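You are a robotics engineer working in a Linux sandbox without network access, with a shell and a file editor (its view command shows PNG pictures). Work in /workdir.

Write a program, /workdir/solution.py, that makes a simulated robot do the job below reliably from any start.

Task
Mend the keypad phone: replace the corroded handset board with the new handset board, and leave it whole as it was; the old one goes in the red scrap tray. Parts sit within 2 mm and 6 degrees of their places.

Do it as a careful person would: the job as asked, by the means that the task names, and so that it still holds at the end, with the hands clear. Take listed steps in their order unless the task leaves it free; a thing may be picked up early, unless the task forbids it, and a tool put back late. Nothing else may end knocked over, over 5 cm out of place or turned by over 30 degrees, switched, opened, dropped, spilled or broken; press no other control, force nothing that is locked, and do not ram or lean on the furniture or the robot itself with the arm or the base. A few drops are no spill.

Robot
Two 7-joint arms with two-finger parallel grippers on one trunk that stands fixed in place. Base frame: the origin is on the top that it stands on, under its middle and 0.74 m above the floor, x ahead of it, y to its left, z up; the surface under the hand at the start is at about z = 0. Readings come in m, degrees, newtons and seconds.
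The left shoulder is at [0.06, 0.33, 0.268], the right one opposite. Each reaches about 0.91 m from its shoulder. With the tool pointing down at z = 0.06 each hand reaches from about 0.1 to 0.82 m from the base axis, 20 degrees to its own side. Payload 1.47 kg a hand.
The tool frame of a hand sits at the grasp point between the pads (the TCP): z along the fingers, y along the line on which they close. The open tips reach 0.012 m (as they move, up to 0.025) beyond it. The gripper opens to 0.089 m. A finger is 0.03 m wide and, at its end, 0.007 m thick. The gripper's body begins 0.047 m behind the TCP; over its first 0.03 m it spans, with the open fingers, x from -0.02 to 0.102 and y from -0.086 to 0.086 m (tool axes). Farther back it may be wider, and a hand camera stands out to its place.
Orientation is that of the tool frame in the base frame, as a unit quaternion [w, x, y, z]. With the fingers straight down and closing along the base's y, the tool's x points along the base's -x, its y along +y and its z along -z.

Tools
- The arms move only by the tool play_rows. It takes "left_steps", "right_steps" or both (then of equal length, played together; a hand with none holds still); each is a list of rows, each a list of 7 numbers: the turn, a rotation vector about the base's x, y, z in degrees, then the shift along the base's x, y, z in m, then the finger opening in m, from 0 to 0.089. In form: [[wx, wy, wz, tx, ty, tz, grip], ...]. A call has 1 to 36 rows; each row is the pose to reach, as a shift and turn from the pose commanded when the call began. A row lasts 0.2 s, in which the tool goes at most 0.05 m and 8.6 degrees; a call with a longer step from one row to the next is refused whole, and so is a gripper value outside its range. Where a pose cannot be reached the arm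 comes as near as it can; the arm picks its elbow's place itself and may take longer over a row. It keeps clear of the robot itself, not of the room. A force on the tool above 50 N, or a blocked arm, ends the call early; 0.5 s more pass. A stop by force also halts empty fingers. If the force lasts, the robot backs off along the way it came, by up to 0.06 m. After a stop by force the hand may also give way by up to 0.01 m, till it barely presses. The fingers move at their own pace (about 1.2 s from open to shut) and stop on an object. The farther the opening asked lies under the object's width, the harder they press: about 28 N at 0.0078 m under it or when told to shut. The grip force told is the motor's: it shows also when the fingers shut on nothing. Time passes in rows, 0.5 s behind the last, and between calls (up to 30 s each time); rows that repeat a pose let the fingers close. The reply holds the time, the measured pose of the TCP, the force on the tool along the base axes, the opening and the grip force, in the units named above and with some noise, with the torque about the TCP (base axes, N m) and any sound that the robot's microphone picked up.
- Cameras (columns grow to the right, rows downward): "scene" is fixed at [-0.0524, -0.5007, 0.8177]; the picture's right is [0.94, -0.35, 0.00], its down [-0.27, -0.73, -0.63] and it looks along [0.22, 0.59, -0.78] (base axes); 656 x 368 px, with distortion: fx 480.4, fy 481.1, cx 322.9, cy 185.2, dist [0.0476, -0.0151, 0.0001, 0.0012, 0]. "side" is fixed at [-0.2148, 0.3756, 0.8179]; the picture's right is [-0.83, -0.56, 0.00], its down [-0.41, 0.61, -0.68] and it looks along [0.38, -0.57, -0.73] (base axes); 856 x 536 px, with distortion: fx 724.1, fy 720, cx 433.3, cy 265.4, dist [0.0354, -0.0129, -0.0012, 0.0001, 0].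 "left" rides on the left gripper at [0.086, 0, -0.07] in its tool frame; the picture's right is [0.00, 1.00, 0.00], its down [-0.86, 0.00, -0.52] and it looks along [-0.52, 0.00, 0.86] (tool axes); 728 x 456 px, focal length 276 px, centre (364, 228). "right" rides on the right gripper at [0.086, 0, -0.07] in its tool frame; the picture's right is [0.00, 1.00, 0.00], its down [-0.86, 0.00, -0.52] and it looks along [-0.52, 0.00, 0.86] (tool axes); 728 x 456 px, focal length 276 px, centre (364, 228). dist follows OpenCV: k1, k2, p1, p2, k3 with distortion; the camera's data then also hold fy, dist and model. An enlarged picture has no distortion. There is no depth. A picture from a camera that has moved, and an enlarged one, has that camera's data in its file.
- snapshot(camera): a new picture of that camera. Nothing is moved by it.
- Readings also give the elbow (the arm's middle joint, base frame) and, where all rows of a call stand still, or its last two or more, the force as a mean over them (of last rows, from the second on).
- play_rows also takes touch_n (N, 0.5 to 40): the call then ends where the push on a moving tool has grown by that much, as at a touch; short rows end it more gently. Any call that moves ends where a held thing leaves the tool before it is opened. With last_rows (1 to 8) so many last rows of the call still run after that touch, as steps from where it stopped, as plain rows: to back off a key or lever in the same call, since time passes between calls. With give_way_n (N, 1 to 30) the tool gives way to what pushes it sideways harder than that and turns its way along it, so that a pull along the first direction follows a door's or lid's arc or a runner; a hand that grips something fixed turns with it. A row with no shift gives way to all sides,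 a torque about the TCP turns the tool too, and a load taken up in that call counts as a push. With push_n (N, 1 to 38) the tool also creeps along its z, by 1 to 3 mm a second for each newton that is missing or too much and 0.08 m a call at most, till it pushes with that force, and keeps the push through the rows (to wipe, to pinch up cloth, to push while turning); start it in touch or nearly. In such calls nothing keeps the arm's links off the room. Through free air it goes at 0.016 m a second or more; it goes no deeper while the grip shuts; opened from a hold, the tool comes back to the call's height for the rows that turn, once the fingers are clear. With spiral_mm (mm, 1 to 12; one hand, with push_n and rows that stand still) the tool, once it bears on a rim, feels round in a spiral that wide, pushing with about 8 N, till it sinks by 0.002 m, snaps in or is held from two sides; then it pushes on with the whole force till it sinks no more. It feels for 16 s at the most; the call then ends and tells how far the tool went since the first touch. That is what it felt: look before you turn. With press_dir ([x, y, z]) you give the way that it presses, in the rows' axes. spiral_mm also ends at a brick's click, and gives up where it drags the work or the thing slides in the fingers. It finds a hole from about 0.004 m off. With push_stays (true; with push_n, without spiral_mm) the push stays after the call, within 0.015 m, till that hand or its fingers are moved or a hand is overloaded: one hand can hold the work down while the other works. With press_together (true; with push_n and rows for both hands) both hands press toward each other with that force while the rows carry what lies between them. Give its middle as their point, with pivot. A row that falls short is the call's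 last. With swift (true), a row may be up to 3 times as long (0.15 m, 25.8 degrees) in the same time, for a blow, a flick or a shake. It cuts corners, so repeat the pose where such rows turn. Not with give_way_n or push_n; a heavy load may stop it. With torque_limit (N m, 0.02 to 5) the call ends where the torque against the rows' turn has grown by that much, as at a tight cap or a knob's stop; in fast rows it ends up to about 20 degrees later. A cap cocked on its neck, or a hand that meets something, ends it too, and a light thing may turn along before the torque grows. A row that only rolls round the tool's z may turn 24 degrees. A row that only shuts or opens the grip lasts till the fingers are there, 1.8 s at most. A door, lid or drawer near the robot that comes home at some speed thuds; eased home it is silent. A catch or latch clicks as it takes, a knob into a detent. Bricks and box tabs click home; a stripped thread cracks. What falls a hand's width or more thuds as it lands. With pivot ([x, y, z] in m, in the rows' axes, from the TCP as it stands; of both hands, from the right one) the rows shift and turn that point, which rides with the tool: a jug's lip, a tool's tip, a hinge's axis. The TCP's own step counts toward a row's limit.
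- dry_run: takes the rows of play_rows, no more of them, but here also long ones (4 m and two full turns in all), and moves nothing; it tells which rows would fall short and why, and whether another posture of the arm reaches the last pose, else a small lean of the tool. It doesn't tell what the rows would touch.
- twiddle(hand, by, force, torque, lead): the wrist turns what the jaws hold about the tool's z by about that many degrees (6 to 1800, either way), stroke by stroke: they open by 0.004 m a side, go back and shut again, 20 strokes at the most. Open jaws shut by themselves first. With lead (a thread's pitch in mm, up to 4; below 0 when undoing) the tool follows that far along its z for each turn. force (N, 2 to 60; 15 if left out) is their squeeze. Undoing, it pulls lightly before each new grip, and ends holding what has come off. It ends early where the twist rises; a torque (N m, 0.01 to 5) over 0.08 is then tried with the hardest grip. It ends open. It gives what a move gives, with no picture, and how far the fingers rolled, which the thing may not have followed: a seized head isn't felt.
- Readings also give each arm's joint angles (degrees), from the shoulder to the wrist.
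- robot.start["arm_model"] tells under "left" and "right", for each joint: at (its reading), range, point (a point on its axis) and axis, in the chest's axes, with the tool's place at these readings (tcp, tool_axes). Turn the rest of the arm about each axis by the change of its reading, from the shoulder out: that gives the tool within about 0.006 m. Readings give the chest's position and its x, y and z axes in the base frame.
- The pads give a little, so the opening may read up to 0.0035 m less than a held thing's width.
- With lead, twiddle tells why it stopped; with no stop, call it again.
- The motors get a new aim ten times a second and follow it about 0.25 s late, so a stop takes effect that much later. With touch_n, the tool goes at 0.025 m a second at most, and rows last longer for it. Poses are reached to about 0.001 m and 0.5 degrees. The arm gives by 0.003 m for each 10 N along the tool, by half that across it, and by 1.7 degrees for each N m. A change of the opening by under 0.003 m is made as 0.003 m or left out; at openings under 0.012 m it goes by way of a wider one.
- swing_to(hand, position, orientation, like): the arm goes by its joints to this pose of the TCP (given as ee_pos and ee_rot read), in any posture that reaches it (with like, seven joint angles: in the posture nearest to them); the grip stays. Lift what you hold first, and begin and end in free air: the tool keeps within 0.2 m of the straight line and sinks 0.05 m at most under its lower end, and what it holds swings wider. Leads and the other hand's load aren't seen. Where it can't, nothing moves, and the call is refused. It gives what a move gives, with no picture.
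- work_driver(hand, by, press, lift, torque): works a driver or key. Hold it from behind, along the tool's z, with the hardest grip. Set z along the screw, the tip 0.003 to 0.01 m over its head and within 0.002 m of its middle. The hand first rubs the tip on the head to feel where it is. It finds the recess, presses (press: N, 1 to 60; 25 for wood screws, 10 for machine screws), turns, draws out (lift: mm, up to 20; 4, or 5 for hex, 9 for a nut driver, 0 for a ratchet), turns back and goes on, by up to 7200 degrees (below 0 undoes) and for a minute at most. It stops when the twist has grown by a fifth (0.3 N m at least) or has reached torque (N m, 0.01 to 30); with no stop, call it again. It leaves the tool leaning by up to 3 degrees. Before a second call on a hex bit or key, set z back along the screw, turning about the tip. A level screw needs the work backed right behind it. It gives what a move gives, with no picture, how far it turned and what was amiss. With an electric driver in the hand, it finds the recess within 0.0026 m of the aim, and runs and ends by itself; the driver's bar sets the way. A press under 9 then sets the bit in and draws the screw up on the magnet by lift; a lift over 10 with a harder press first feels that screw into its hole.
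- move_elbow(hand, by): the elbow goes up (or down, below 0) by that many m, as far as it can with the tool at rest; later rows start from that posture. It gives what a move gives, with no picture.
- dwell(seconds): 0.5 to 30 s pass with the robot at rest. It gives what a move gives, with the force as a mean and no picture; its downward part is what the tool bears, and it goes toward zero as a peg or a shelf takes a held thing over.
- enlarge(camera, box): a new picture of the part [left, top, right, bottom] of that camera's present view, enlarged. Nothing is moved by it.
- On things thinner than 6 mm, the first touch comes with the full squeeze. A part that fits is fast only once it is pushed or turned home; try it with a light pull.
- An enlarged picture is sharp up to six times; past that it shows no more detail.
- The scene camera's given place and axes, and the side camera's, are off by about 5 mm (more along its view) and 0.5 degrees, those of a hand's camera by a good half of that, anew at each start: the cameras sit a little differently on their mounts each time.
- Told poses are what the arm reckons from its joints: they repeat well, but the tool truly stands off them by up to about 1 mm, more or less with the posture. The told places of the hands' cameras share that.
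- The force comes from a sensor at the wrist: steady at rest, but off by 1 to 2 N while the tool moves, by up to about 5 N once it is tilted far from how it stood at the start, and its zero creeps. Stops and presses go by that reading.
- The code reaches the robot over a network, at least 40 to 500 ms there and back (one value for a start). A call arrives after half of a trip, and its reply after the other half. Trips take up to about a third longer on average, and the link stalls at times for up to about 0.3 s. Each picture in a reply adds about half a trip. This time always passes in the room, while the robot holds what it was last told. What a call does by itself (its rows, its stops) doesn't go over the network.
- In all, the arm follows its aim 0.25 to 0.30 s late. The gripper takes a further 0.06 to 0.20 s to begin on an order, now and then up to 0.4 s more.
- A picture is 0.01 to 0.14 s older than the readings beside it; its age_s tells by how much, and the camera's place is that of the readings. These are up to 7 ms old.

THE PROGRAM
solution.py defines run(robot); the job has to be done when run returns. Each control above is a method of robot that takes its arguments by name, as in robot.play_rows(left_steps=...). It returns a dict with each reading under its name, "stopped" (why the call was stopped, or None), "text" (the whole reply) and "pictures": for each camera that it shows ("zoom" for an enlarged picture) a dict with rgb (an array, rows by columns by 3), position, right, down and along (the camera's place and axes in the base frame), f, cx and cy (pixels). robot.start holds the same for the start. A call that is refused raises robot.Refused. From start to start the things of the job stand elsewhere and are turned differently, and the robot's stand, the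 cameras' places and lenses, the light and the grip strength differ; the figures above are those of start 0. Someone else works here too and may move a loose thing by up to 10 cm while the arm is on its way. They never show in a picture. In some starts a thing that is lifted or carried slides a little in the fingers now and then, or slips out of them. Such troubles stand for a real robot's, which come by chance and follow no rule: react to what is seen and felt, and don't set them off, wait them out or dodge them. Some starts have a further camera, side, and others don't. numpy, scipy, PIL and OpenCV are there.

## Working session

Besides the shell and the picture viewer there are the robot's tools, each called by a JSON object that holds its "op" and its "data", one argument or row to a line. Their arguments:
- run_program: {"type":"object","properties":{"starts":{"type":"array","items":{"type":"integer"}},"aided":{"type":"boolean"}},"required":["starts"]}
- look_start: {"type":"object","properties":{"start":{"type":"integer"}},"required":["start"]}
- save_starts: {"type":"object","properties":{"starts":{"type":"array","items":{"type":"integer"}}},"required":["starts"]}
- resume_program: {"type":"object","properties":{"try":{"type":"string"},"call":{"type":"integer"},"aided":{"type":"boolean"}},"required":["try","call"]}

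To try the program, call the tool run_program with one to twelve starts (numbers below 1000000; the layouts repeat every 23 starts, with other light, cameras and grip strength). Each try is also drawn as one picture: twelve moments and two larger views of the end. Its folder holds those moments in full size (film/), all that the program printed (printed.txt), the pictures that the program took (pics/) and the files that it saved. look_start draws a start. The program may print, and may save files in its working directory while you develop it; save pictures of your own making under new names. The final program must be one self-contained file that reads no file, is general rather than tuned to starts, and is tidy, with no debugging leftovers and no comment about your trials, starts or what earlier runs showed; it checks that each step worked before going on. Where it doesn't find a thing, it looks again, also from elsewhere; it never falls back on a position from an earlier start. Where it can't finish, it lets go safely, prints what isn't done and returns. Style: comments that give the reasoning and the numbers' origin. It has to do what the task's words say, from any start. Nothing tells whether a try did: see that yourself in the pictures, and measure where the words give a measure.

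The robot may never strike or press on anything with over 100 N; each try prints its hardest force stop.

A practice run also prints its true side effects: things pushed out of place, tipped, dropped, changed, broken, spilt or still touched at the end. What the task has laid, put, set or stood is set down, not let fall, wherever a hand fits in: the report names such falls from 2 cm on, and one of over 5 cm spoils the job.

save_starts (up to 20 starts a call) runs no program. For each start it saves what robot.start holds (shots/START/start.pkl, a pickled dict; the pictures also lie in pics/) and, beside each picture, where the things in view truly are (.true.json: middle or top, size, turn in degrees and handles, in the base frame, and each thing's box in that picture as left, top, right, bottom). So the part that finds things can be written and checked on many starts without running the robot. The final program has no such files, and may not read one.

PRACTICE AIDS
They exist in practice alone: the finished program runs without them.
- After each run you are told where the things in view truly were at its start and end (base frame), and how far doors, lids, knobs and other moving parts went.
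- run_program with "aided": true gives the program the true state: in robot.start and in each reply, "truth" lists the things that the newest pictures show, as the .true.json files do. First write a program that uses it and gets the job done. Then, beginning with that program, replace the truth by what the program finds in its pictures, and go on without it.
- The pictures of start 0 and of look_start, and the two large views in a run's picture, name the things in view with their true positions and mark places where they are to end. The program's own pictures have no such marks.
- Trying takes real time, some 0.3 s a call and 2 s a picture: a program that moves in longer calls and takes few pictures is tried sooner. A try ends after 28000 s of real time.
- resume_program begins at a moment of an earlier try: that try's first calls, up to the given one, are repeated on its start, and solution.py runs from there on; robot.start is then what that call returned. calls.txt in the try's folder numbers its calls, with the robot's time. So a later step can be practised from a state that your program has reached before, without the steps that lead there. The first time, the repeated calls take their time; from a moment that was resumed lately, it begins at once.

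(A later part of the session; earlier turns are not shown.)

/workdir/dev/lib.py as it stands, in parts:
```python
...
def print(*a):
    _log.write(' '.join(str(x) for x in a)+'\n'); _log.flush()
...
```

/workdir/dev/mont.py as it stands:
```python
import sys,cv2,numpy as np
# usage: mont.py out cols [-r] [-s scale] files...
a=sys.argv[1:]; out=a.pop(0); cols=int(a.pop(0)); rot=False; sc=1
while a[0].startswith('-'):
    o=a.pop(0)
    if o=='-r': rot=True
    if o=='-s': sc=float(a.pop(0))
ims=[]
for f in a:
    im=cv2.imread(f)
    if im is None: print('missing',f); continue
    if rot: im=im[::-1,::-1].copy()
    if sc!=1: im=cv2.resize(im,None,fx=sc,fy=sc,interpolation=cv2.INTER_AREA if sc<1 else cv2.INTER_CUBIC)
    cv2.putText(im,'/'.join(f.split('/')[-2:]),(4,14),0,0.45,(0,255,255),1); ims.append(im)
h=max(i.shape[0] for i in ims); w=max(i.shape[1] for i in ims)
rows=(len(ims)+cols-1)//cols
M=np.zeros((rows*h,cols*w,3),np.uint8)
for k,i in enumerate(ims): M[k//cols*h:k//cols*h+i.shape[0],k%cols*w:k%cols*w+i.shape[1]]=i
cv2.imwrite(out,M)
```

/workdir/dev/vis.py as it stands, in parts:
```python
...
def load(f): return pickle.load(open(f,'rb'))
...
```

```bash
cd /workdir; cat dev/vis.py; cat dev/cal2.py; cat dev/cal3.py; cat dev/kin.py; cat dev/rect.py
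```

```text
import numpy as np, cv2, pickle
from scipy.spatial.transform import Rotation
from scipy.optimize import least_squares
MM=1e-3
def pose(x=0.,y=0.,z=0.,yaw=0.,pitch=0.,roll=0.):
    T=np.eye(4); T[:3,:3]=Rotation.from_euler('ZYX',[yaw,pitch,roll],degrees=True).as_matrix(); T[:3,3]=x,y,z; return T
def unpose(T): return np.r_[T[:3,3],Rotation.from_matrix(T[:3,:3]).as_euler('ZYX',degrees=True)]
def small(v): return pose(*(np.asarray(v[:3])*MM),*v[3:6])
inv=np.linalg.inv
def carry(T,P): return np.asarray(P)@T[:3,:3].T+T[:3,3]
def tool_of(o):
    w,x,y,z=o['right_ee_rot']; T=np.eye(4); T[:3,:3]=Rotation.from_quat([x,y,z,w]).as_matrix(); T[:3,3]=o['right_ee_pos']; return T
class View:
    def __init__(s,pic,fix=np.eye(4)):
        s.rgb=cv2.GaussianBlur(pic['rgb'].astype(np.float32),(0,0),0.8); s.f=pic['f']; s.c=np.array([pic['cx'],pic['cy']])-0.5
        s.told=np.eye(4); s.told[:3,:3]=Rotation.from_matrix(np.c_[pic['right'],pic['down'],pic['along']]).as_matrix(); s.told[:3,3]=pic['position']
        s.cam=s.told@fix; s.o=pic.get('o')
    def project(s,P,cam=None):
        Q=carry(inv(s.cam if cam is None else cam),P); return s.c+s.f*Q[...,:2]/Q[...,2:]
    def sample(s,P):
        uv=s.project(P).astype(np.float32); sh=uv.shape[:-1]; uv=uv.reshape(-1,sh[-1],2)
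        return cv2.remap(s.rgb,uv,None,cv2.INTER_LINEAR,borderMode=cv2.BORDER_CONSTANT,borderValue=(np.nan,)*3).reshape(*sh,3)
    def back(s,uv,z):
        r=np.concatenate([(np.asarray(uv,float)-s.c)/s.f,np.ones(np.shape(uv)[:-1]+(1,))],-1)@s.cam[:3,:3].T
        return s.cam[:3,3]+r*((z-s.cam[2,3])/r[...,2:])
def light(c): return c.mean(-1)
def dark(c): return -c.mean(-1)
def red(c): return c[...,0]-c[...,1]
def green(c): return c[...,1]-np.maximum(c[...,0],c[...,2])
def amber(c): return c[...,0]-c[...,2]
def olive(c): return np.maximum(c[...,0],c[...,1])-c[...,2]
def find_edge(view,T,a,b,tint,reach,wall,n=None):
    a,b=np.array(a)*MM,np.array(b)*MM; L=np.linalg.norm(b-a); t=(b-a)/L; n=np.array([t[1],-t[0],0]) if n is None else np.array(n,float)
    if wall and (carry(inv(T),view.cam[:3,3])-a)@n>0: return None
    k=max(4,int(L/0.002)); P=a+np.outer((np.arange(k)+.5)/k,b-a)
    s=np.linspace(-1,1,61)*(reach+0.3)*MM
    G=P[:,None,None]+np.linspace(-.4,.4,5)[None,:,None,None]*(L/k)*t+s[None,None,:,None]*n
    pr=tint(view.sample(carry(T,G))).mean(1)
    w=max(1,int(round(0.25*MM/(s[1]-s[0])))); d=pr[:,:-2*w]-pr[:,2*w:]; s=s[w:-w]
    ok=np.isfinite(d).all(1); d=np.nan_to_num(d); pk=d.max(1); i=d.argmax(1)
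    wt=np.clip(d-0.6*pk[:,None],0,None)*(np.abs(s[None]-s[i][:,None])<0.5*MM)
    off=(wt*s).sum(1)/(wt.sum(1)+1e-9); ok&=(pk>6)&(i>0)&(i<len(s)-1)
    Q=P+off[:,None]*n; uv=view.project(carry(T,Q)); tt=view.project(carry(T,Q+t*MM))-uv
    nn=np.c_[tt[:,1],-tt[:,0]]/np.linalg.norm(tt,axis=1)[:,None]
    return P[ok],uv[ok],nn[ok],np.tile(n,(ok.sum(),1)),k
def find_spot(view,T,p,size,tint,reach):
    p=np.array(p)*MM; h=(size/2+reach+0.3)*MM; g=np.linspace(-h,h,61); X,Y=np.meshgrid(g,g,indexing='ij')
    v=tint(view.sample(carry(T,p+np.stack([X,Y,0*X],-1))))
    if not np.isfinite(v).all(): return None
    core=np.hypot(X,Y)<size*.5*MM+min(reach,size*.3)*MM
    lo,hi=np.percentile(v[core],10),np.percentile(v[core],96)
    lo=min(lo,np.percentile(v,35))
    if hi-lo<12: return None
    m=(v>(lo+hi)/2).astype(np.uint8); n,lab,st,ce=cv2.connectedComponentsWithStats(m)
    best=None; px=(g[1]-g[0])/MM
    for i in range(1,n):
        x,y,w,hh,a=st[i]
        if x==0 or y==0 or x+w==61 or y+hh==61 or not 0.45*size<max(w,hh)*px<1.4*size: continue
        o=np.array([ce[i][1]-30,ce[i][0]-30,0])*px*MM
        if best is None or np.linalg.norm(o)<np.linalg.norm(best): best=o
    if best is None: return None
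    return p,view.project(carry(T,p+best))
def load(f): return pickle.load(open(f,'rb'))
def rectify(view,T,hx,hy,z,res,grid=0):
    xs=np.arange(hx,-hx,-res); ys=np.arange(hy,-hy,-res); X,Y=np.meshgrid(xs,ys,indexing='ij')
    im=np.nan_to_num(view.sample(carry(T,np.stack([X,Y,X*0+z],-1)*MM))).astype(np.uint8)[:,:,::-1].copy()
    if grid:
        for x in np.arange(-(hx//grid)*grid,hx,grid):
            r=min(int(round((hx-x)/res)),len(xs)-1); im[r,::5]=(0,255,255); cv2.putText(im,f'{x:.0f}',(0,r),0,0.35,(255,255,0))
        for y in np.arange(-(hy//grid)*grid,hy,grid):
            c=min(int(round((hy-y)/res)),len(ys)-1); im[::5,c]=(0,255,255); cv2.putText(im,f'{y:.0f}',(c,10),0,0.35,(255,255,0))
    return im
import sys; sys.path.insert(0,'/workdir/dev')
from vis import *
np.set_printoptions(precision=2,suppress=True,linewidth=200)
MOUNT=np.eye(4); a=np.radians(31.13); MOUNT[:3,:3]=np.c_[[0,1,0],[-np.cos(a),0,-np.sin(a)],[-np.sin(a),0,np.cos(a)]]; MOUNT[:3,3]=0.0862,0,-0.0703
def tip(w): return 0.012+np.sqrt(0.055**2-(w/2-0.008985)**2)-0.042039
def fedges(w):
    h=w*500; z=tip(w)*1000; E=[]
    for s in (1,-1):
        E+=[(0,(16,s*(h+7),z-4),(16,s*(h+7),z-17),(0,s,0)),
            (1,(15,s*(h+3),z-1),(15,s*(h+6),z-1),(.7071,0,.7071)),
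            (2,(10,s*h,z-1),(-10,s*h,z-1),(0,-s,0)),
            (3,(-15,s*h,z-7),(-15,s*h,z-30),(0,-s,0))]
    return E
def darkv(c): return -c.max(-1)
def fobs(v,w,reach):
    T=v.told@inv(MOUNT); out=[]
    for j,a,b,n in fedges(w):
        r=find_edge(v,T,a,b,darkv,reach,False,n)
        if len(r[0]): out.append((j,)+r[:4])
    return out
def res(v,cam,T,ob,off):
    return np.concatenate([((v.project(carry(T,P+n3*off[j]*MM),cam)-uv)*nn).sum(1)*np.linalg.norm(carry(T,P)-cam[:3,3],axis=1)/v.f/MM for j,P,uv,nn,n3 in ob]+[[0]])
if __name__=='__main__':
  for s in range(4):
    V=[(View(load(f'/workdir/runs/008_start{s}/f{int(g*1000)}.pkl')),w) for g,w in ((0.089,0.0887),(0.05,0.05),(0.02,0.02))]
    x=np.zeros(12)
    for reach in (5,2.5,1.5):
        for v,w in V: v.cam=v.told@small(x[:6])
        O=[fobs(v,w+dw*MM,reach) for (v,w),dw in zip(V,(0,0,0))]
        def f(x,split=False):
            r=[res(v,v.told@small(x[:6]),v.told@inv(MOUNT),ob,x[6:10]+np.array([1,0,-1,-1])*dw/2) for (v,w),ob,dw in zip(V,O,(0,x[10],x[11]))]
            if split: return r
            return np.concatenate(r+[x[:3]*0.01,x[3:6]*0.1,x[6:10]*[0.05,2,.05,.05],x[10:]*0.5])
        x=least_squares(f,x,loss='soft_l1',f_scale=0.05).x
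    print(s,x,[(len(r),float(np.sqrt(np.mean(np.clip(r,-.5,.5)**2)).round(3))) for r in f(x,True)])
    pickle.dump(x[:6],open(f'/workdir/dev/cal{s}.pkl','wb'))
    if s==2:
        v=View(load(f'/workdir/runs/008_start{s}/z06.pkl'),small(x[:6]))
        cv2.imwrite('/workdir/pics/m.png',cv2.rotate(rectify(v,pose(0.19,0,0.026),62,28,7,0.1,5),cv2.ROTATE_90_COUNTERCLOCKWISE))
import sys; sys.path.insert(0,'/workdir/dev')
from cal2 import *
from scipy.sparse import lil_matrix
Z=7
CE=[((-52,-24,Z),(52,-24,Z)),((57,-19,Z),(57,19,Z)),((52,24,Z),(-52,24,Z)),((-57,19,Z),(-57,-19,Z)),
    ((41.3,14,Z),(41.3,-14,Z)),((6.7,-14,Z),(6.7,14,Z)),((8,15.8,Z),(40,15.8,Z)),((40,-15.8,Z),(8,-15.8,Z)),((-5.8,15,Z),(-5.8,-4,Z))]
GL=[(-18.8-8.5*r,y,8) for r in range(4) for y in (11.3,0,-11.3)]
def cobs(v,T,reach):
    out=[]
    for j,(a,b) in enumerate(CE):
        r=find_edge(v,T,a,b,red,reach,True)
        if r is not None and len(r[0]): out.append((j,)+r[:4])
    return out
D=[]
for s in range(4):
    F=[(View(load(f'/workdir/runs/008_start{s}/f{int(g*1000)}.pkl')),w) for g,w in ((0.089,0.0887),(0.05,0.05),(0.02,0.02))]
    V=[View(load(f'/workdir/runs/008_start{s}/z{k:02d}.pkl')) for k in range(11)]
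    D.append((F,V))
NS=4+len(CE)+len(GL)*2+1
x=np.zeros(NS+4*14)
for s in range(4): x[NS+14*s:NS+14*s+6]=load(f'/workdir/dev/cal{s}.pkl')
T0=pose(0.19,0,0.026)
for reach in (3,1.5):
    OB=[]
    for s,(F,V) in enumerate(D):
        y=x[NS+14*s:]; T=T0@small(y[6:12])
        for v in V+[f[0] for f in F]: v.cam=v.told@small(y[:6])
        OB.append(([fobs(v,w,1.5) for v,w in F],[cobs(v,T,reach) for v in V],[[(j,r) for j,g in enumerate(GL) if (r:=find_spot(v,T,g,4.6,dark,1.2)) is not None] for v in V]))
    def f(x,split=False):
        R=[]; gl=np.array(GL)+np.c_[x[4+len(CE):NS-1].reshape(-1,2),np.full(12,x[NS-1])]
        for s,((F,V),(fo,co,so)) in enumerate(zip(D,OB)):
            y=x[NS+14*s:]; T=T0@small(y[6:12]); K=small(y[:6])
            r=[2*res(v,v.told@K,v.told@inv(MOUNT),ob,x[:4]+np.array([1,0,-1,-1])*dw/2) for (v,w),ob,dw in zip(F,fo,(0,y[12],y[13]))]
            r+=[res(v,v.told@K,T,ob,x[4:]) for v,ob in zip(V,co)]
            r+=[2*((v.project(carry(T,gl[[j for j,_ in ob]]*MM),v.told@K)-np.array([q[1] for _,q in ob]))*0.17/v.f/MM).ravel() if ob else np.zeros(1) for v,ob in zip(V,so)]
            if split: print(s,y[:14],'\n   ',np.array([np.sqrt(np.mean(np.clip(q,-.5,.5)**2)) for q in r]),[len(o) for o in so])
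            R+=r+[y[10:12]*1,y[12:14]*0.3]
        return np.concatenate(R+[x[:4]*[.05,.05,.05,.05],[(x[0]*0+x[4+1]-x[4+3])*20,(x[4]-x[6])*20,x[1]*0+0],x[4:NS]*0.05,[10*np.mean([x[NS+14*s+8] for s in range(4)])]])
    x=least_squares(f,x,loss='soft_l1',f_scale=0.1,max_nfev=25).x
f(x,True); print('finger',x[:4]); print('cover',x[4:4+len(CE)]); print((np.array(GL)[:,:2]+x[4+len(CE):NS-1].reshape(-1,2)).T, x[NS-1])
for s in range(4): pickle.dump(x[NS+14*s:NS+14*s+6],open(f'/workdir/dev/calj{s}.pkl','wb'))
import numpy as np,pickle
from scipy.spatial.transform import Rotation as Rot
from scipy.optimize import least_squares
st=pickle.load(open('/workdir/shots/0/start.pkl','rb'))
def fk(side,q,pts=False):
    m=st['arm_model'][side]; R=np.eye(3); t=np.zeros(3); P=[]
    for a,p,ax,qi in zip(m['at'],m['point'],m['axis'],q):
        p=np.array(p); ax=np.array(ax)/np.linalg.norm(ax)
        P.append(R@p+t+[0,0,0.268])
        r=Rot.from_rotvec(ax*np.radians(qi-a)).as_matrix()
        t=t+R@(p-r@p); R=R@r
    pos=R@np.array(m['tcp'])+t+[0,0,0.268]; ori=R@np.array(m['tool_axes']).T
    return (pos,ori,np.array(P)) if pts else (pos,ori)
def ik(side,p,yaw,q0,w=1e-3):
    Rt=Rot.from_euler('z',yaw,degrees=True).as_matrix()@np.diag([-1,1,-1.])
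    rg=np.array(st['arm_model'][side]['range'])
    def f(q):
        a,b=fk(side,q)
        return np.r_[(a-p)*1000,Rot.from_matrix(b@Rt.T).as_rotvec(degrees=True)*3,w*(q-q0)]
    s=least_squares(f,np.clip(q0,rg[:,0]+1,rg[:,1]-1),bounds=(rg[:,0],rg[:,1]))
    return s.x,np.linalg.norm(s.fun[:6])
if __name__=='__main__':
    np.set_printoptions(precision=3,suppress=True,linewidth=150)
    for yaw in(0,180):
      for p in [(0.19,0,0.05),(0.125,0.14,0.04),(0.185,0.215,0.03),(0.047,-0.147,0.037),(0.114,-0.145,0.037),(0.056,-0.118,0.037),(0.1,-0.2,0.037),(0.05,-0.2,0.037)]:
        az=np.degrees(np.arctan2(p[1]+0.33,p[0]-0.06))
        q,e=ik('right',np.array(p),yaw,np.array([az,-20,0,150,0,50,az-180+(180 if yaw else 0)]),0.01)
        print(yaw,p,q.round(0),round(e,2),fk('right',q,True)[2][3])
import sys,pickle,numpy as np,cv2
def proj(pic,P):
    d=np.asarray(P,float)-np.array(pic['position'])
    z=d@np.array(pic['along'])
    return np.stack([pic['cx']+pic['f']*(d@np.array(pic['right']))/z, pic['cy']+pic.get('fy',pic['f'])*(d@np.array(pic['down']))/z],-1)
def back(pic,u,v,z):
    r=np.array(pic['along'])+np.array(pic['right'])*(u-pic['cx'])/pic['f']+np.array(pic['down'])*(v-pic['cy'])/pic['f']
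    p=np.array(pic['position']); return p+r*(z-p[2])/r[2]
def rect(pic,x0,x1,y0,y1,z,res,grid=0.01):
    xs=np.arange(x1,x0,-res); ys=np.arange(y1,y0,-res)
    X,Y=np.meshgrid(xs,ys,indexing='ij'); uv=proj(pic,np.stack([X,Y,X*0+z],-1)).astype(np.float32)
    im=cv2.remap(pic['rgb'][:,:,::-1].copy(),uv[...,0],uv[...,1],cv2.INTER_CUBIC)
    if grid:
        for x in np.arange(np.ceil(x0/grid)*grid,x1,grid):
            r=int(round((x1-x)/res)); im[min(r,len(xs)-1),::4]=(0,255,255); cv2.putText(im,f'{x*1000:.0f}',(0,r),0,0.35,(0,255,255))
        for y in np.arange(np.ceil(y0/grid)*grid,y1,grid):
            c=int(round((y1-y)/res)); im[::4,min(c,len(ys)-1)]=(0,255,255); cv2.putText(im,f'{y*1000:.0f}',(c,10),0,0.35,(0,255,255))
    return im
def load(f): return pickle.load(open(f,'rb'))
```

```bash
cd /workdir; ls runs/00[5-8]_start0 start0/pics shots/0 shots/0/pics; cat dev/e4.py dev/e5.py; python3 -c "
import json;print(json.dumps(json.load(open('shots/0/pics/000_scene.true.json')))[:5000])"
```

```text
runs/005_start0:
a.pkl
a.png
a_0.pkl
a_0.png
b.pkl
b.png
b_0.pkl
b_0.png
c.pkl
c.png
c_0.pkl
c_0.png
calls.txt
d.pkl
d.png
d_0.pkl
d_0.png
e.pkl
e.png
e_0.pkl
e_0.png
film
film.png
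pics
printed.txt
solution.py
tip12.pkl
tip12.png
tip12_0.pkl
tip12_0.png
tip36.pkl
tip36.png
tip36_0.pkl
tip36_0.png
tip48.pkl
tip48.png
tip48_0.pkl
tip48_0.png

runs/006_start0:
calls.txt
cov.pkl
cov.png
cov_0.pkl
cov_0.png
film
film.png
in.pkl
in.png
in2.pkl
in2.png
in2_0.pkl
in2_0.png
in2_1.pkl
in2_1.png
in2_2.pkl
in2_2.png
in2_3.pkl
in2_3.png
in_0.pkl
in_0.png
in_1.pkl
in_1.png
in_2.pkl
in_2.png
in_3.pkl
in_3.png
log.txt
pics
printed.txt
sd.pkl
sd.png
sd_0.pkl
sd_0.png
sd_1.pkl
sd_1.png
sd_2.pkl
sd_2.png
sd_3.pkl
sd_3.png
solution.py

runs/007_start0:
brd_g.pkl
brd_g.png
brd_g_0.pkl
brd_g_0.png
brd_h.pkl
brd_h.png
brd_h_0.pkl
brd_h_0.png
calls.txt
cap_g.pkl
cap_g.png
cap_g_0.pkl
cap_g_0.png
cap_h.pkl
cap_h.png
cap_h_0.pkl
cap_h_0.png
cap_r.pkl
cap_r.png
cap_r_0.pkl
cap_r_0.png
dis_g.pkl
dis_g.png
dis_g_0.pkl
dis_g_0.png
dis_h.pkl
dis_h.png
dis_h_0.pkl
dis_h_0.png
dis_r.pkl
dis_r.png
dis_r_0.pkl
dis_r_0.png
film
film.png
key_g.pkl
key_g.png
key_g_0.pkl
key_g_0.png
key_h.pkl
key_h.png
key_h_0.pkl
key_h_0.png
key_r.pkl
key_r.png
key_r_0.pkl
key_r_0.png
log.txt
old.pkl
old.png
old_0.pkl
old_0.png
pics
printed.txt
solution.py

runs/008_start0:
calls.txt
f20.pkl
f20.png
f50.pkl
f50.png
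f89.pkl
f89.png
film
film.png
log.txt
pics
printed.txt
solution.py
v00.pkl
v00.png
v01.pkl
v01.png
v02.pkl
v02.png
v03.pkl
v03.png
v04.pkl
v04.png
v05.pkl
v05.png
v06.pkl
v06.png
v07.pkl
v07.png
v08.pkl
v08.png
v09.pkl
v09.png
v10.pkl
v10.png
z00.pkl
z00.png
z01.pkl
z01.png
z02.pkl
z02.png
z03.pkl
z03.png
z04.pkl
z04.png
z05.pkl
z05.png
z06.pkl
z06.png
z07.pkl
z07.png
z08.pkl
z08.png
z09.pkl
z09.png
z10.pkl
z10.png

shots/0:
pics
start.pkl

shots/0/pics:
000_left.json
000_left.png
000_left.true.json
000_right.json
000_right.png
000_right.true.json
000_scene.json
000_scene.png
000_scene.true.json
000_side.json
000_side.png
000_side.true.json

start0/pics:
000_left.json
000_left.png
000_right.json
000_right.png
000_scene.json
000_scene.png
000_side.json
000_side.png
def run(robot):
    R=Arm(robot,'right'); R.g=0.040; R.p=np.array([0.19,0,0.0774]); R.R=ori(180)
    R.go([0.19,0,0.09]); R.go([0.185,0.215,0.09]); R.go([0.185,0.215,0.037])
    R.by([0,0,-0.01],step=0.0007,touch_n=2,tag='touch')
    R.go(g=0.06,hold=1,tag='open'); R.go([0.185,0.215,0.09],ori(180))
    look(robot,'cov',[([0.185,0.215,0.015],150)])
    R.go([0.16,0,0.09],g=0.089)
    look(robot,'in',[([0.19,0,0.03],190),([0.235,0,0.03],61),([0.21,0,0.03],90),([0.163,0,0.03],70)])
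    R.go([0.2,0,0.065])
    look(robot,'in2',[([0.235,0,0.03],61),([0.21,0.015,0.03],61),([0.19,0.015,0.03],61),([0.145,0.015,0.03],61)])
    R.go([0.19,0.0,0.11],ori(270,0))
    R.go([0.19,0.02,0.075],ori(270,-25))
    look(robot,'sd',[([0.19,0,0.03],150),([0.235,0,0.03],61),([0.19,0.015,0.03],61),([0.145,0.015,0.03],61)])
    R.go([0.19,0.0,0.11],ori(270,0))
    R.go([0.19,0.0,0.11],ori(180,0))
Y0=0.0008
def settle(R,p,n=2):
    for i in range(n):
        o=R.last; e=np.array(p)-np.array(o['right_ee_pos'])
        w=ori(180)*q2R(o['right_ee_rot']).inv()
        R.go(R.p+e,w*R.R,tag='settle')
def pick(robot,R,name,x,w,op,ztip,half):
    R.go([x,Y0,0.075],ori(180),g=w+op)
    R.go([x,Y0,ztip+tip(w+op)+0.004]); settle(R,[x,Y0,ztip+tip(w+op)+0.004],1)
    o=R.by([0,0,-0.009],step=0.0005,touch_n=1.5,tag=name+' touch')
    print('tip z',o['right_ee_pos'][2]-tip(w+op))
    R.by([0,0,tip(w)-tip(w+op)+0.0005],tag='back')
    R.go(g=w-0.004,hold=2,tag='grip')
    look(robot,name+'_g',[([x,0,0.03],half)])
    R.by([0,0,0.004],step=0.001,tag='lift'); R.by([0,0,0.025],tag='lift')
    look(robot,name+'_h',[([x,0,0.06],half)])
def put(robot,R,name,x,y,w,op,zt,half):
    R.go([x,y,0.08]); R.go([x,y,zt+tip(w)+0.004])
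    o=R.by([0,0,-0.009],step=0.0005,touch_n=1.5,tag=name+' put')
    R.go(g=w+op,hold=1,tag='open'); R.go([x,y,0.08],ori(180))
    look(robot,name+'_r',[([x,y,0.016],half)])
def run(robot):
    R=Arm(robot,'right'); R.g=0.089; R.p=np.array([0.19,0,0.11]); R.R=ori(180)
    pick(robot,R,'key',0.163,0.037,0.008,0.028,100)
    put(robot,R,'key',0.125,0.14,0.037,0.008,0.015,80)
    pick(robot,R,'dis',0.211,0.036,0.008,0.029,100)
    put(robot,R,'dis',0.2,0.14,0.036,0.008,0.016,80)
    pick(robot,R,'cap',0.239,0.014,0.006,0.029,61)
    put(robot,R,'cap',0.26,0.14,0.014,0.006,0.016,61)
    R.go([0.18,0,0.085],g=0.089)
    look(robot,'old',[([0.195,0,0.027],200)])
    pick(robot,R,'brd',0.19,0.042,0.010,0.025,170)
{"time_s": 0.0, "things": [{"name": "new handset board", "centre": [0.108, -0.139, 0.015], "size": [0.042, 0.108, 0.002], "yaw": -98.0, "tilt": 0, "foot_top_z": [0.014, 0.017], "box": [310, 281, 374, 316]}, {"name": "keypad", "centre": [0.163, 0.0, 0.031], "size": [0.037, 0.046, 0.007], "yaw": -90.0, "tilt": 0, "foot_top_z": [0.027, 0.034], "box": [329, 214, 354, 234]}, {"name": "small display", "centre": [0.211, 0.0, 0.029], "size": [0.036, 0.043, 0.004], "yaw": -90.0, "tilt": 0, "foot_top_z": [0.027, 0.031], "box": [354, 208, 375, 225]}, {"name": "front cover", "centre": [0.19, 0.0, 0.029], "size": [0.048, 0.114, 0.007], "yaw": -90.0, "tilt": 0, "foot_top_z": [0.026, 0.033], "box": [324, 203, 385, 239]}, {"name": "scrap", "top": [0.27, -0.207, 0.006], "size": [0.144, 0.079], "yaw": -84.0}, {"name": "leaflet", "centre": [0.486, 0.122, 0.133], "size": [0.42, 0.193, 0.265], "yaw": -89.0, "tilt": 0, "foot_top_z": [0.0, 0.265], "box": [375, -5, 579, 233]}, {"name": "red scrap tray", "centre": [0.27, -0.207, 0.015], "size": [0.15, 0.085, 0.025], "yaw": -84.0, "tilt": 0, "foot_top_z":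 [0.002, 0.027], "box": [398, 257, 487, 350]}, {"name": "washer", "centre": [0.247, -0.447, 0.015], "size": [0.012, 0.012, 0.002], "yaw": -90.0, "tilt": 0, "foot_top_z": [0.014, 0.016]}, {"name": "washer", "centre": [0.247, -0.492, 0.015], "size": [0.012, 0.012, 0.002], "yaw": -90.0, "tilt": 0, "foot_top_z": [0.014, 0.016]}, {"name": "clamp jaw", "centre": [0.18, -0.451, 0.015], "size": [0.027, 0.022, 0.016], "yaw": -90.0, "tilt": 0, "foot_top_z": [0.007, 0.024]}, {"name": "purple board rest", "centre": [0.103, -0.176, 0.008], "size": [0.15, 0.14, 0.012], "yaw": -98.0, "tilt": 0, "foot_top_z": [0.002, 0.014], "box": [300, 275, 385, 321]}, {"name": "cream cover rest", "centre": [0.185, 0.185, 0.008], "size": [0.16, 0.2, 0.012], "yaw": -90.0, "tilt": 0, "foot_top_z": [0.002, 0.014], "box": [267, 129, 375, 204]}, {"name": "thumb nut", "centre": [0.247, -0.56, 0.014], "size": [0.025, 0.025, 0.013], "yaw": -90.0, "tilt": 0, "foot_top_z": [0.007, 0.02]}, {"name": "grey clamp rest", "centre": [0.185, -0.515, 0.008], "size": [0.19, 0.19, 0.012], "yaw": -90.0, "tilt": 0, "foot_top_z": [0.002, 0.014]}]}
```

View /workdir/start0/pics/000_scene.png

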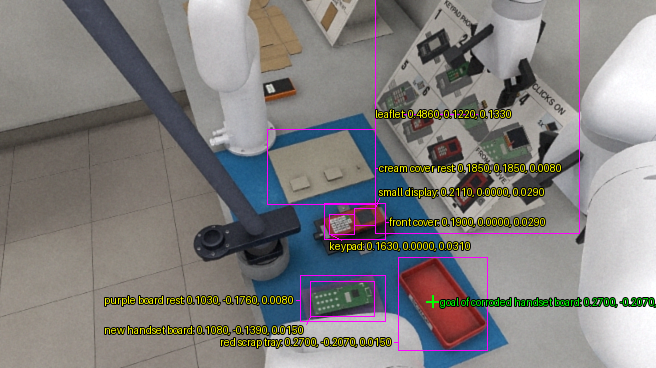

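```bash
cd /workdir; python3 - <<'E'
import json,glob
for s in range(25):
    T={}
    for f in glob.glob(f'shots/{s}/pics/*.true.json'):
        for t in json.load(open(f))['things']: T[t['name']]=t
    def g(n):
        t=T.get(n); 
        return None if t is None else (t.get('centre') or t.get('top'))[:2]+[t['yaw']]
    print(s,'new',g('new handset board'),'rest',g('purple board rest'),'tray',g('red scrap tray'),'cream',g('cream cover rest'),'cov',g('front cover'),[n for n in T if n not in('new handset board','purple board rest','red scrap tray','cream cover rest','front cover','keypad','small display','scrap','leaflet')])
E
python3 dev/mont.py pics/m.png 2 runs/006_start0/in.png runs/006_start0/in_0.png runs/007_start0/old.png runs/007_start0/old_0.png runs/006_start0/sd_0.png runs/007_start0/cap_r.png
```

```text
0 new [0.108, -0.139, -98.0] rest [0.103, -0.176, -98.0] tray [0.27, -0.207, -84.0] cream [0.185, 0.185, -90.0] cov [0.19, 0.0, -90.0] ['washer', 'clamp jaw', 'thumb nut', 'grey clamp rest']
1 new [0.102, -0.14, -89.0] rest [0.103, -0.178, -89.0] tray [0.267, -0.162, -110.0] cream [0.185, 0.185, -90.0] cov [0.19, 0.0, -90.0] ['washer', 'clamp jaw']
2 new [0.055, -0.126, -69.0] rest None tray [0.273, -0.203, -111.0] cream [0.185, 0.185, -90.0] cov [0.19, 0.0, -90.0] ['clamp jaw', 'grey clamp rest']
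3 new [0.095, -0.132, -100.0] rest [0.089, -0.169, -100.0] tray [0.258, -0.142, -64.0] cream [0.185, 0.185, -90.0] cov [0.19, 0.0, -90.0] ['washer', 'clamp jaw']
4 new [0.114, -0.145, -90.0] rest [0.114, -0.183, -90.0] tray [0.261, -0.216, -89.0] cream [0.185, 0.185, -90.0] cov [0.19, 0.0, -90.0] ['washer', 'thumb nut']
5 new [0.066, -0.115, -103.0] rest None tray [0.216, -0.211, -102.0] cream None cov [0.19, 0.0, -90.0] ['washer', 'clamp jaw', 'grey clamp rest', 'cleaned circuit board']
6 new [0.099, -0.148, -85.0] rest [0.102, -0.186, -85.0] tray [0.3, -0.17, -111.0] cream [0.185, 0.185, -90.0] cov [0.19, 0.0, -90.0] ['washer', 'clamp jaw']
7 new [0.092, -0.113, -100.0] rest None tray [0.256, -0.219, -93.0] cream [0.185, 0.185, -90.0] cov [0.19, 0.0, -90.0] ['washer', 'clamp jaw', 'thumb nut']
8 new [0.086, -0.101, -89.0] rest None tray [0.245, -0.216, -83.0] cream None cov [0.19, 0.0, -90.0] ['washer', 'clamp jaw']
9 new [0.074, -0.14, -101.0] rest None tray [0.243, -0.193, -89.0] cream [0.185, 0.185, -90.0] cov [0.19, 0.0, -90.0] ['washer', 'clamp jaw', 'thumb nut', 'grey clamp rest', 'cleaned circuit board']
10 new [0.052, -0.146, -92.0] rest None tray [0.268, -0.143, -102.0] cream [0.185, 0.185, -90.0] cov [0.19, 0.0, -90.0] ['washer', 'clamp jaw']
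11 new [0.079, -0.15, -94.0] rest None tray [0.248, -0.181, -88.0] cream [0.185, 0.185, -90.0] cov [0.19, 0.0, -90.0] ['clamp jaw', 'thumb nut', 'grey clamp rest']
12 new [0.092, -0.117, -102.0] rest [0.084, -0.155, -102.0] tray [0.245, -0.2, -79.0] cream [0.185, 0.185, -90.0] cov [0.19, 0.0, -90.0] ['washer', 'clamp jaw', 'thumb nut', 'grey clamp rest', 'cleaned circuit board']
13 new [0.077, -0.13, -105.0] rest None tray [0.241, -0.185, -103.0] cream [0.185, 0.185, -90.0] cov [0.19, 0.0, -90.0] ['washer', 'thumb nut', 'clamp jaw', 'grey clamp rest']
14 new [0.116, -0.129, -89.0] rest [0.117, -0.167, -89.0] tray [0.31, -0.042, -86.0] cream [0.185, 0.185, -90.0] cov [0.19, 0.0, -90.0] ['washer']
15 new [0.08, -0.133, -95.0] rest None tray [0.266, -0.225, -97.0] cream [0.185, 0.185, -90.0] cov [0.19, 0.0, -90.0] ['clamp jaw', 'grey clamp rest']
16 new [0.056, -0.118, -86.0] rest None tray [0.24, -0.193, -91.0] cream [0.185, 0.185, -90.0] cov [0.19, 0.0, -90.0] ['washer', 'clamp jaw']
17 new [0.111, -0.131, -110.0] rest [0.098, -0.167, -110.0] tray [0.268, -0.158, -108.0] cream [0.185, 0.185, -90.0] cov [0.19, 0.0, -90.0] ['washer', 'clamp jaw', 'thumb nut', 'grey clamp rest']
18 new [0.064, -0.138, -98.0] rest [0.058, -0.176, -98.0] tray [0.261, -0.174, -112.0] cream [0.185, 0.185, -90.0] cov [0.19, 0.0, -90.0] ['washer', 'clamp jaw']
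19 new [0.106, -0.13, -98.0] rest [0.101, -0.168, -98.0] tray [0.275, -0.165, -73.0] cream [0.185, 0.185, -90.0] cov [0.19, 0.0, -90.0] ['washer', 'clamp jaw']
20 new [0.072, -0.141, -94.0] rest None tray [0.234, -0.153, -78.0] cream [0.185, 0.185, -90.0] cov [0.19, 0.0, -90.0] ['washer', 'clamp jaw']
21 new [0.047, -0.147, -92.0] rest None tray [0.25, -0.231, -124.0] cream [0.185, 0.185, -90.0] cov [0.19, 0.0, -90.0] ['washer', 'clamp jaw']
22 new [0.079, -0.123, -93.0] rest None tray [0.27, -0.142, -78.0] cream [0.185, 0.185, -90.0] cov [0.19, 0.0, -90.0] []
23 new [0.108, -0.139, -98.0] rest None tray [0.27, -0.207, -84.0] cream [0.185, 0.185, -90.0] cov [0.19, 0.0, -90.0] ['thumb nut', 'clamp jaw', 'grey clamp rest', 'cleaned circuit board']
24 new [0.102, -0.14, -89.0] rest None tray [0.267, -0.162, -110.0] cream [0.185, 0.185, -90.0] cov [0.19, 0.0, -90.0] ['clamp jaw', 'grey clamp rest', 'cleaned circuit board']
```

View /workdir/pics/m.png

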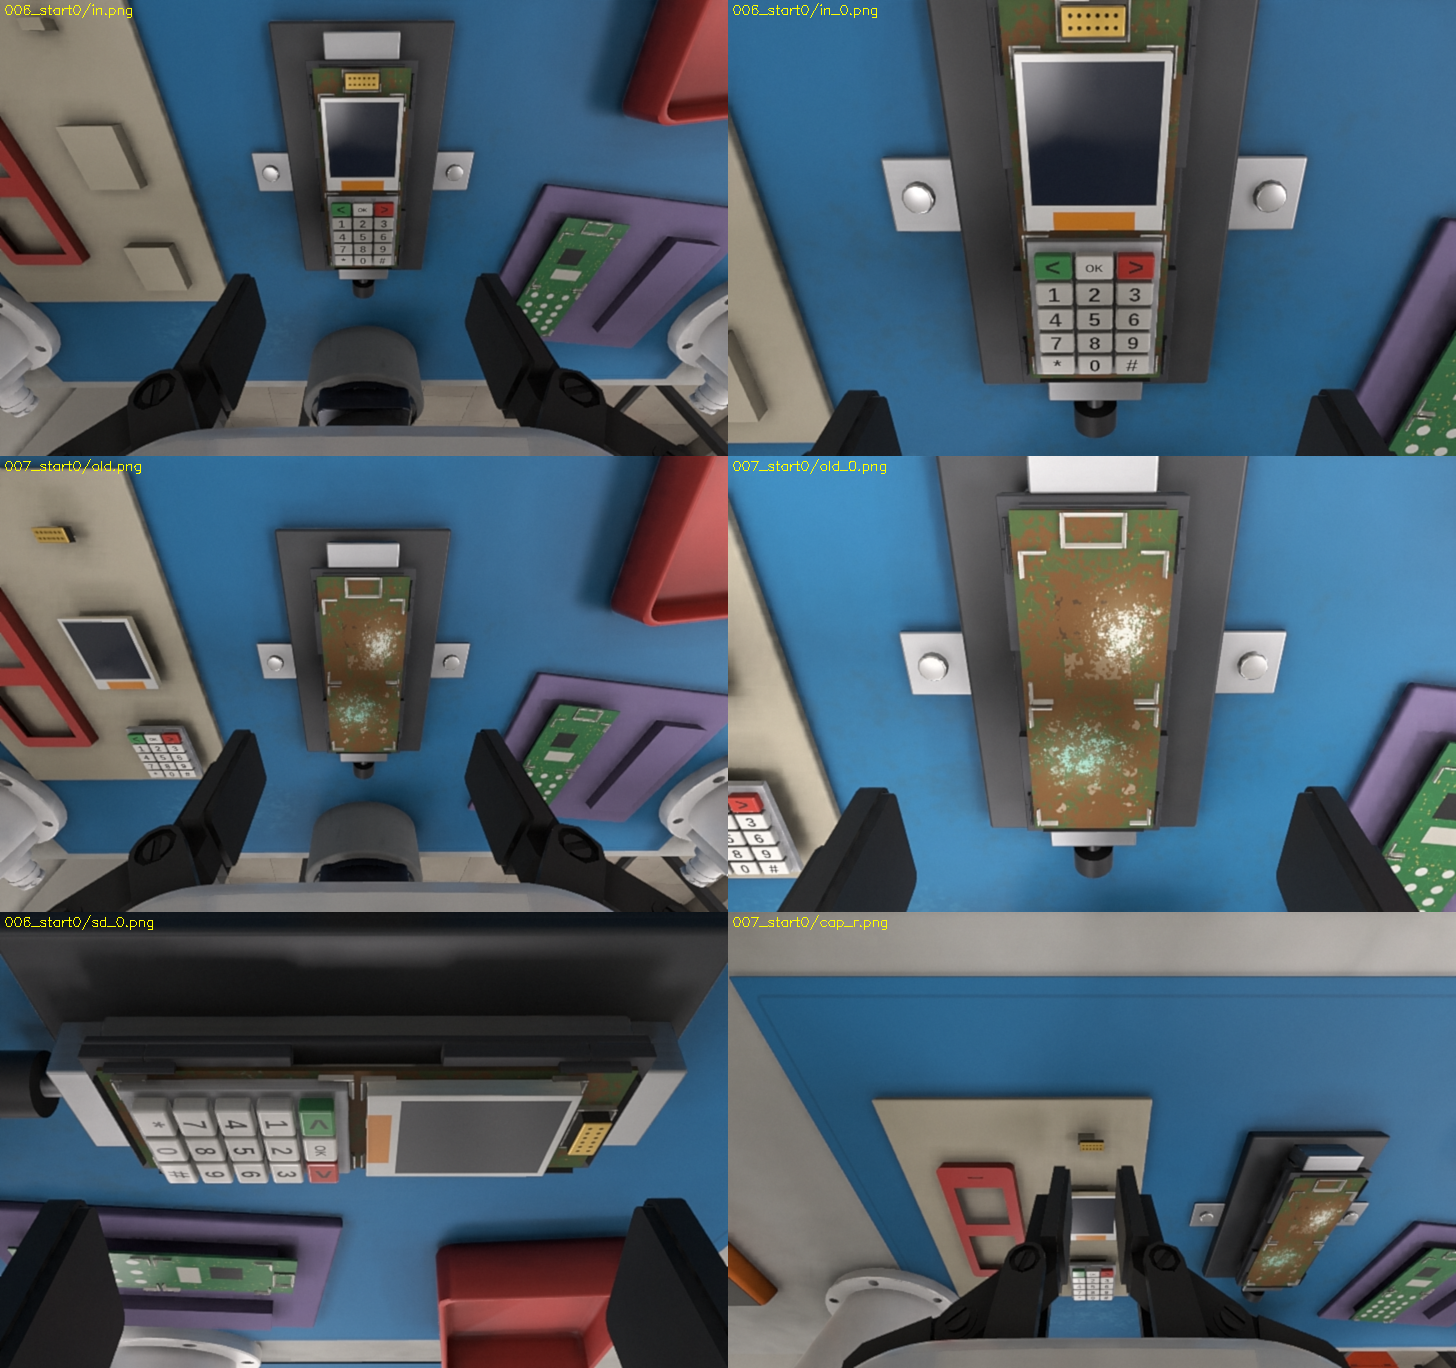

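```bash
cd /workdir; tail -45 runs/007_start0/calls.txt | cut -c1-160; cat runs/007_start0/log.txt | cut -c1-330
```

```text
105 153.7 s play_rows
106 154.8 s play_rows
107 155.2 s snapshot
108 155.8 s enlarge
109 157.9 s play_rows
110 159.2 s play_rows
111 162.2 s play_rows
112 163.8 s play_rows
113 165.1 s play_rows
114 165.5 s snapshot
115 166.1 s enlarge
116 168.2 s play_rows
117 169.4 s play_rows
118 170.5 s play_rows
119 173.5 s play_rows
120 174.7 s play_rows
121 176.8 s play_rows
122 177.2 s snapshot
123 177.8 s enlarge
124 179.8 s play_rows
125 180.9 s play_rows
126 181.3 s snapshot
127 181.8 s enlarge
128 184.0 s play_rows
129 185.4 s play_rows
130 188.3 s play_rows
131 189.9 s play_rows
132 191.2 s play_rows
133 191.6 s snapshot
134 192.2 s enlarge
135 194.5 s play_rows
136 194.9 s snapshot
137 195.6 s enlarge
138 197.5 s play_rows
139 198.6 s play_rows
140 199.8 s play_rows
141 204.4 s play_rows
142 205.6 s play_rows
143 207.5 s play_rows
144 207.9 s snapshot
145 208.4 s enlarge
146 210.6 s play_rows
147 211.9 s play_rows
148 212.3 s snapshot
149 213.0 s enlarge
settle 118.3 [0.163, 0.0013, 0.0553] [0.23, -0.23, 0.34] F [0.2, -0.2, 0.0] T [0.04, 0.03, 0.0] w 0.0447 0.0 
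key touch 121.0 [0.1633, 0.0015, 0.0516] [0.23, -0.23, 0.23] F [0.0, -0.1, 0.1] T [-0.02, 0.0, 0.0] w 0.0447 0.2 stopped in row 9 (right hand): the force on the tool changed
tip z 0.028325354701633845
back 122.2 [0.1632, 0.0017, 0.0529] [0.23, -0.23, 0.34] F [0.2, -0.3, 0.2] T [0.06, 0.01, 0.0] w 0.0447 0.1 
grip 124.2 [0.1636, 0.0016, 0.055] [0.11, -0.23, 0.23] F [-0.1, -2.1, 5.8] T [-0.1, 0.04, 0.0] w 0.0336 1.8 
  T new hands [0.108, -0.139, 0.015] -98.0 0 | keypad [0.163, 0.001, 0.03] -90.0 0 | small dis [0.212, 0.0, 0.029] -90.0 0 | receiver  [0.239, 0.0, 0.029] -90.0 0 | front cov [0.185, 0.214, 0.01] -90.0 0 | corroded  [0.19, 0.0, 0.027] -90.0 0
lift 127.2 [0.1634, 0.0012, 0.0572] [0.23, -0.23, 0.34] F [0.1, 0.0, 0.0] T [0.0, 0.0, 0.0] w 0.0328 0.3 
lift 128.3 [0.1628, 0.0007, 0.0822] [0.23, -0.34, 0.34] F [0.0, 0.2, 0.2] T [-0.03, -0.01, 0.0] w 0.0328 0.6 
  T new hands [0.108, -0.139, 0.015] -98.0 0 | keypad [0.163, 0.0, 0.057] -90.0 0 | small dis [0.212, 0.0, 0.029] -90.0 0 | receiver  [0.239, 0.0, 0.029] -90.0 0 | front cov [0.185, 0.214, 0.01] -90.0 0 | corroded  [0.19, 0.0, 0.027] -90.0 0
key put 134.6 [0.125, 0.1396, 0.0426] [0.23, -0.23, 0.23] F [0.0, 0.2, 0.6] T [-0.03, -0.01, 0.0] w 0.0328 0.3 stopped in row 4 (right hand): the force on the tool changed
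open 136.2 [0.125, 0.1396, 0.0425] [0.23, -0.23, 0.23] F [-0.3, 0.0, 0.4] T [0.01, -0.07, 0.0] w 0.0447 0.1 
  T new hands [0.108, -0.139, 0.015] -98.0 0 | keypad [0.124, 0.139, 0.017] -90.0 0 | small dis [0.212, 0.0, 0.029] -90.0 0 | front cov [0.185, 0.214, 0.01] -90.0 0 | corroded  [0.19, 0.0, 0.027] -90.0 0
settle 143.1 [0.211, 0.0009, 0.0562] [0.34, -0.23, 0.34] F [0.0, 0.0, 0.1] T [0.02, -0.02, 0.0] w 0.0447 0.1 
dis touch 147.2 [0.211, -0.0002, 0.0503] [0.46, -0.11, 0.11] F [-7.4, -0.9, 8.7] T [1.74, 0.15, 0.05] w 0.0441 14.9 stopped in row 16 (right hand): the force on the tool change
tip z 0.026901094212067024
back 148.6 [0.2103, 0.0007, 0.052] [0.46, -0.11, 0.11] F [0.3, 0.2, 1.1] T [0.01, -0.01, 0.0] w 0.0391 0.0 
grip 150.5 [0.2107, 0.0006, 0.0525] [0.34, -0.11, 0.11] F [-0.3, -0.1, 2.8] T [0.0, -0.04, 0.0] w 0.036 18.0 
  T new hands [0.108, -0.139, 0.015] -98.0 0 | keypad [0.124, 0.139, 0.017] -90.0 0 | small dis [0.211, 0.0, 0.029] -90.0 0 | receiver  [0.239, 0.0, 0.029] -90.0 0 | front cov [0.185, 0.214, 0.01] -90.0 0 | corroded  [0.19, 0.0, 0.027] -90.0 0
lift 153.7 [0.2108, 0.0003, 0.0551] [0.23, -0.11, 0.11] F [0.1, 0.3, 0.5] T [-0.03, 0.0, 0.0] w 0.036 17.6 
lift 154.8 [0.2108, 0.0004, 0.08] [0.23, -0.11, 0.11] F [0.4, 0.5, 0.0] T [-0.07, 0.04, -0.01] w 0.036 17.9 
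  T new hands [0.108, -0.139, 0.015] -98.0 0 | keypad [0.124, 0.139, 0.017] -90.0 0 | small dis [0.211, 0.0, 0.057] -90.0 0 | receiver  [0.239, 0.0, 0.029] -90.0 0 | front cov [0.185, 0.214, 0.01] -90.0 0 | corroded  [0.19, 0.0, 0.027] -90.0 0
dis put 162.2 [0.1999, 0.1409, 0.0395] [0.23, -0.11, 0.11] F [0.0, 0.2, 0.8] T [-0.02, -0.01, 0.0] w 0.036 18.2 stopped in row 10 (right hand): the force on the tool change
open 163.8 [0.1999, 0.1409, 0.0394] [0.23, -0.11, 0.11] F [0.3, 0.2, 0.5] T [-0.02, 0.04, 0.0] w 0.0441 0.0 
  T new hands [0.108, -0.139, 0.015] -98.0 0 | keypad [0.124, 0.139, 0.017] -90.0 0 | small dis [0.2, 0.14, 0.016] -90.0 0 | receiver  [0.239, 0.0, 0.029] -90.0 0 | front cov [0.185, 0.214, 0.01] -90.0 0 | corroded  [0.19, 0.0, 0.027] -90.0 0
settle 170.5 [0.239, 0.0005, 0.058] [-0.0, -0.0, 0.0] F [0.3, 0.1, 0.4] T [-0.01, 0.03, 0.0] w 0.02 0.1 
cap touch 173.5 [0.2389, 0.0008, 0.0546] [-0.0, -0.0, 0.0] F [0.3, 0.2, 0.5] T [0.01, 0.04, 0.0] w 0.02 0.3 stopped in row 10 (right hand): the force on the tool change
tip z 0.02964836647937215
back 174.7 [0.2389, 0.0008, 0.0546] [-0.0, -0.0, 0.0] F [0.2, 0.2, 0.5] T [0.0, 0.01, 0.0] w 0.02 0.1 
grip 176.8 [0.2391, 0.0006, 0.0554] [-0.0, -0.0, 0.0] F [0.2, -0.1, 0.3] T [0.03, 0.02, 0.0] w 0.0139 17.2 
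  T new hands [0.108, -0.139, 0.015] -98.0 0 | keypad [0.124, 0.139, 0.017] -90.0 0 | small dis [0.2, 0.14, 0.016] -90.0 0 | receiver  [0.239, 0.0, 0.03] -90.0 0 | front cov [0.185, 0.214, 0.01] -90.0 0 | corroded  [0.19, 0.0, 0.027] -90.0 0
lift 179.8 [0.2391, 0.0008, 0.0587] [-0.0, -0.0, 0.0] F [0.1, 0.2, 0.1] T [-0.01, 0.0, 0.0] w 0.0139 17.3 
lift 180.9 [0.239, 0.0011, 0.0843] [-0.0, -0.0, 0.0] F [0.2, 0.0, 0.3] T [0.01, 0.0, 0.0] w 0.0139 17.7 
  T new hands [0.108, -0.139, 0.015] -98.0 0 | keypad [0.124, 0.139, 0.017] -90.0 0 | small dis [0.2, 0.14, 0.016] -90.0 0 | receiver  [0.239, 0.001, 0.059] -90.0 0 | front cov [0.185, 0.214, 0.01] -90.0 0 | corroded  [0.19, 0.0, 0.027] -90.0 0
cap put 188.3 [0.2601, 0.1403, 0.0413] [-0.0, -0.0, 0.0] F [0.0, -0.2, 0.8] T [0.01, 0.01, 0.0] w 0.0139 17.6 stopped in row 10 (right hand): the force on the tool change
open 189.9 [0.2601, 0.1403, 0.0412] [-0.0, -0.0, 0.0] F [0.3, 0.3, 0.3] T [-0.04, 0.03, 0.0] w 0.0203 0.1 
  T new hands [0.108, -0.139, 0.015] -98.0 0 | keypad [0.124, 0.139, 0.017] -90.0 0 | small dis [0.2, 0.14, 0.016] -90.0 0 | receiver  [0.26, 0.14, 0.016] -90.0 0 | front cov [0.185, 0.214, 0.01] -90.0 0 | corroded  [0.19, 0.0, 0.027] -90.0 0
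  T new hands [0.108, -0.139, 0.015] -98.0 0 | keypad [0.124, 0.139, 0.017] -90.0 0 | small dis [0.2, 0.14, 0.016] -90.0 0 | receiver  [0.26, 0.14, 0.016] -90.0 0 | front cov [0.185, 0.214, 0.01] -90.0 0 | corroded  [0.19, 0.0, 0.027] -90.0 0
settle 199.8 [0.1901, 0.0004, 0.051] [0.11, -0.11, -0.11] F [0.4, 0.2, 0.0] T [-0.01, 0.04, 0.0] w 0.0516 0.1 
brd touch 204.4 [0.1903, 0.0001, 0.0421] [0.11, -0.11, -0.11] F [-0.1, 0.3, 0.4] T [-0.02, -0.03, 0.0] w 0.0516 0.1 
tip z 0.01983709014003409
back 205.6 [0.1903, 0.0002, 0.0442] [-0.0, -0.11, -0.11] F [0.0, 0.2, 0.2] T [-0.01, -0.01, 0.0] w 0.0516 0.1 
grip 207.5 [0.1905, 0.0006, 0.0444] [0.11, -0.11, 0.0] F [-0.8, -0.3, 4.8] T [-0.45, 0.37, 0.2] w 0.0481 27.6 
  T new hands [0.108, -0.139, 0.015] -98.0 0 | keypad [0.124, 0.139, 0.017] -90.0 0 | small dis [0.2, 0.14, 0.016] -90.0 0 | front cov [0.185, 0.214, 0.01] -90.0 0 | corroded  [0.19, 0.0, 0.027] -90.0 0
lift 210.6 [0.1905, 0.0005, 0.0446] [0.11, -0.46, 0.0] F [2.3, 7.8, -11.3] T [-0.67, -0.12, 0.05] w 0.0481 27.6 
lift 211.9 [0.1903, 0.0005, 0.0448] [0.11, -0.8, 0.0] F [-1.3, -0.6, 3.4] T [0.33, 1.04, 0.54] w 0.0476 27.5 stopped in row 1 (right hand): the force on the tool passed 
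     ['stops so far: 1, the hardest at 51 N']
  T new hands [0.108, -0.139, 0.015] -98.0 0 | keypad [0.124, 0.139, 0.017] -90.0 0 | small dis [0.2, 0.14, 0.016] -90.0 0 | front cov [0.185, 0.214, 0.01] -90.0 0 | corroded  [0.19, 0.0, 0.027] -90.0 0
```

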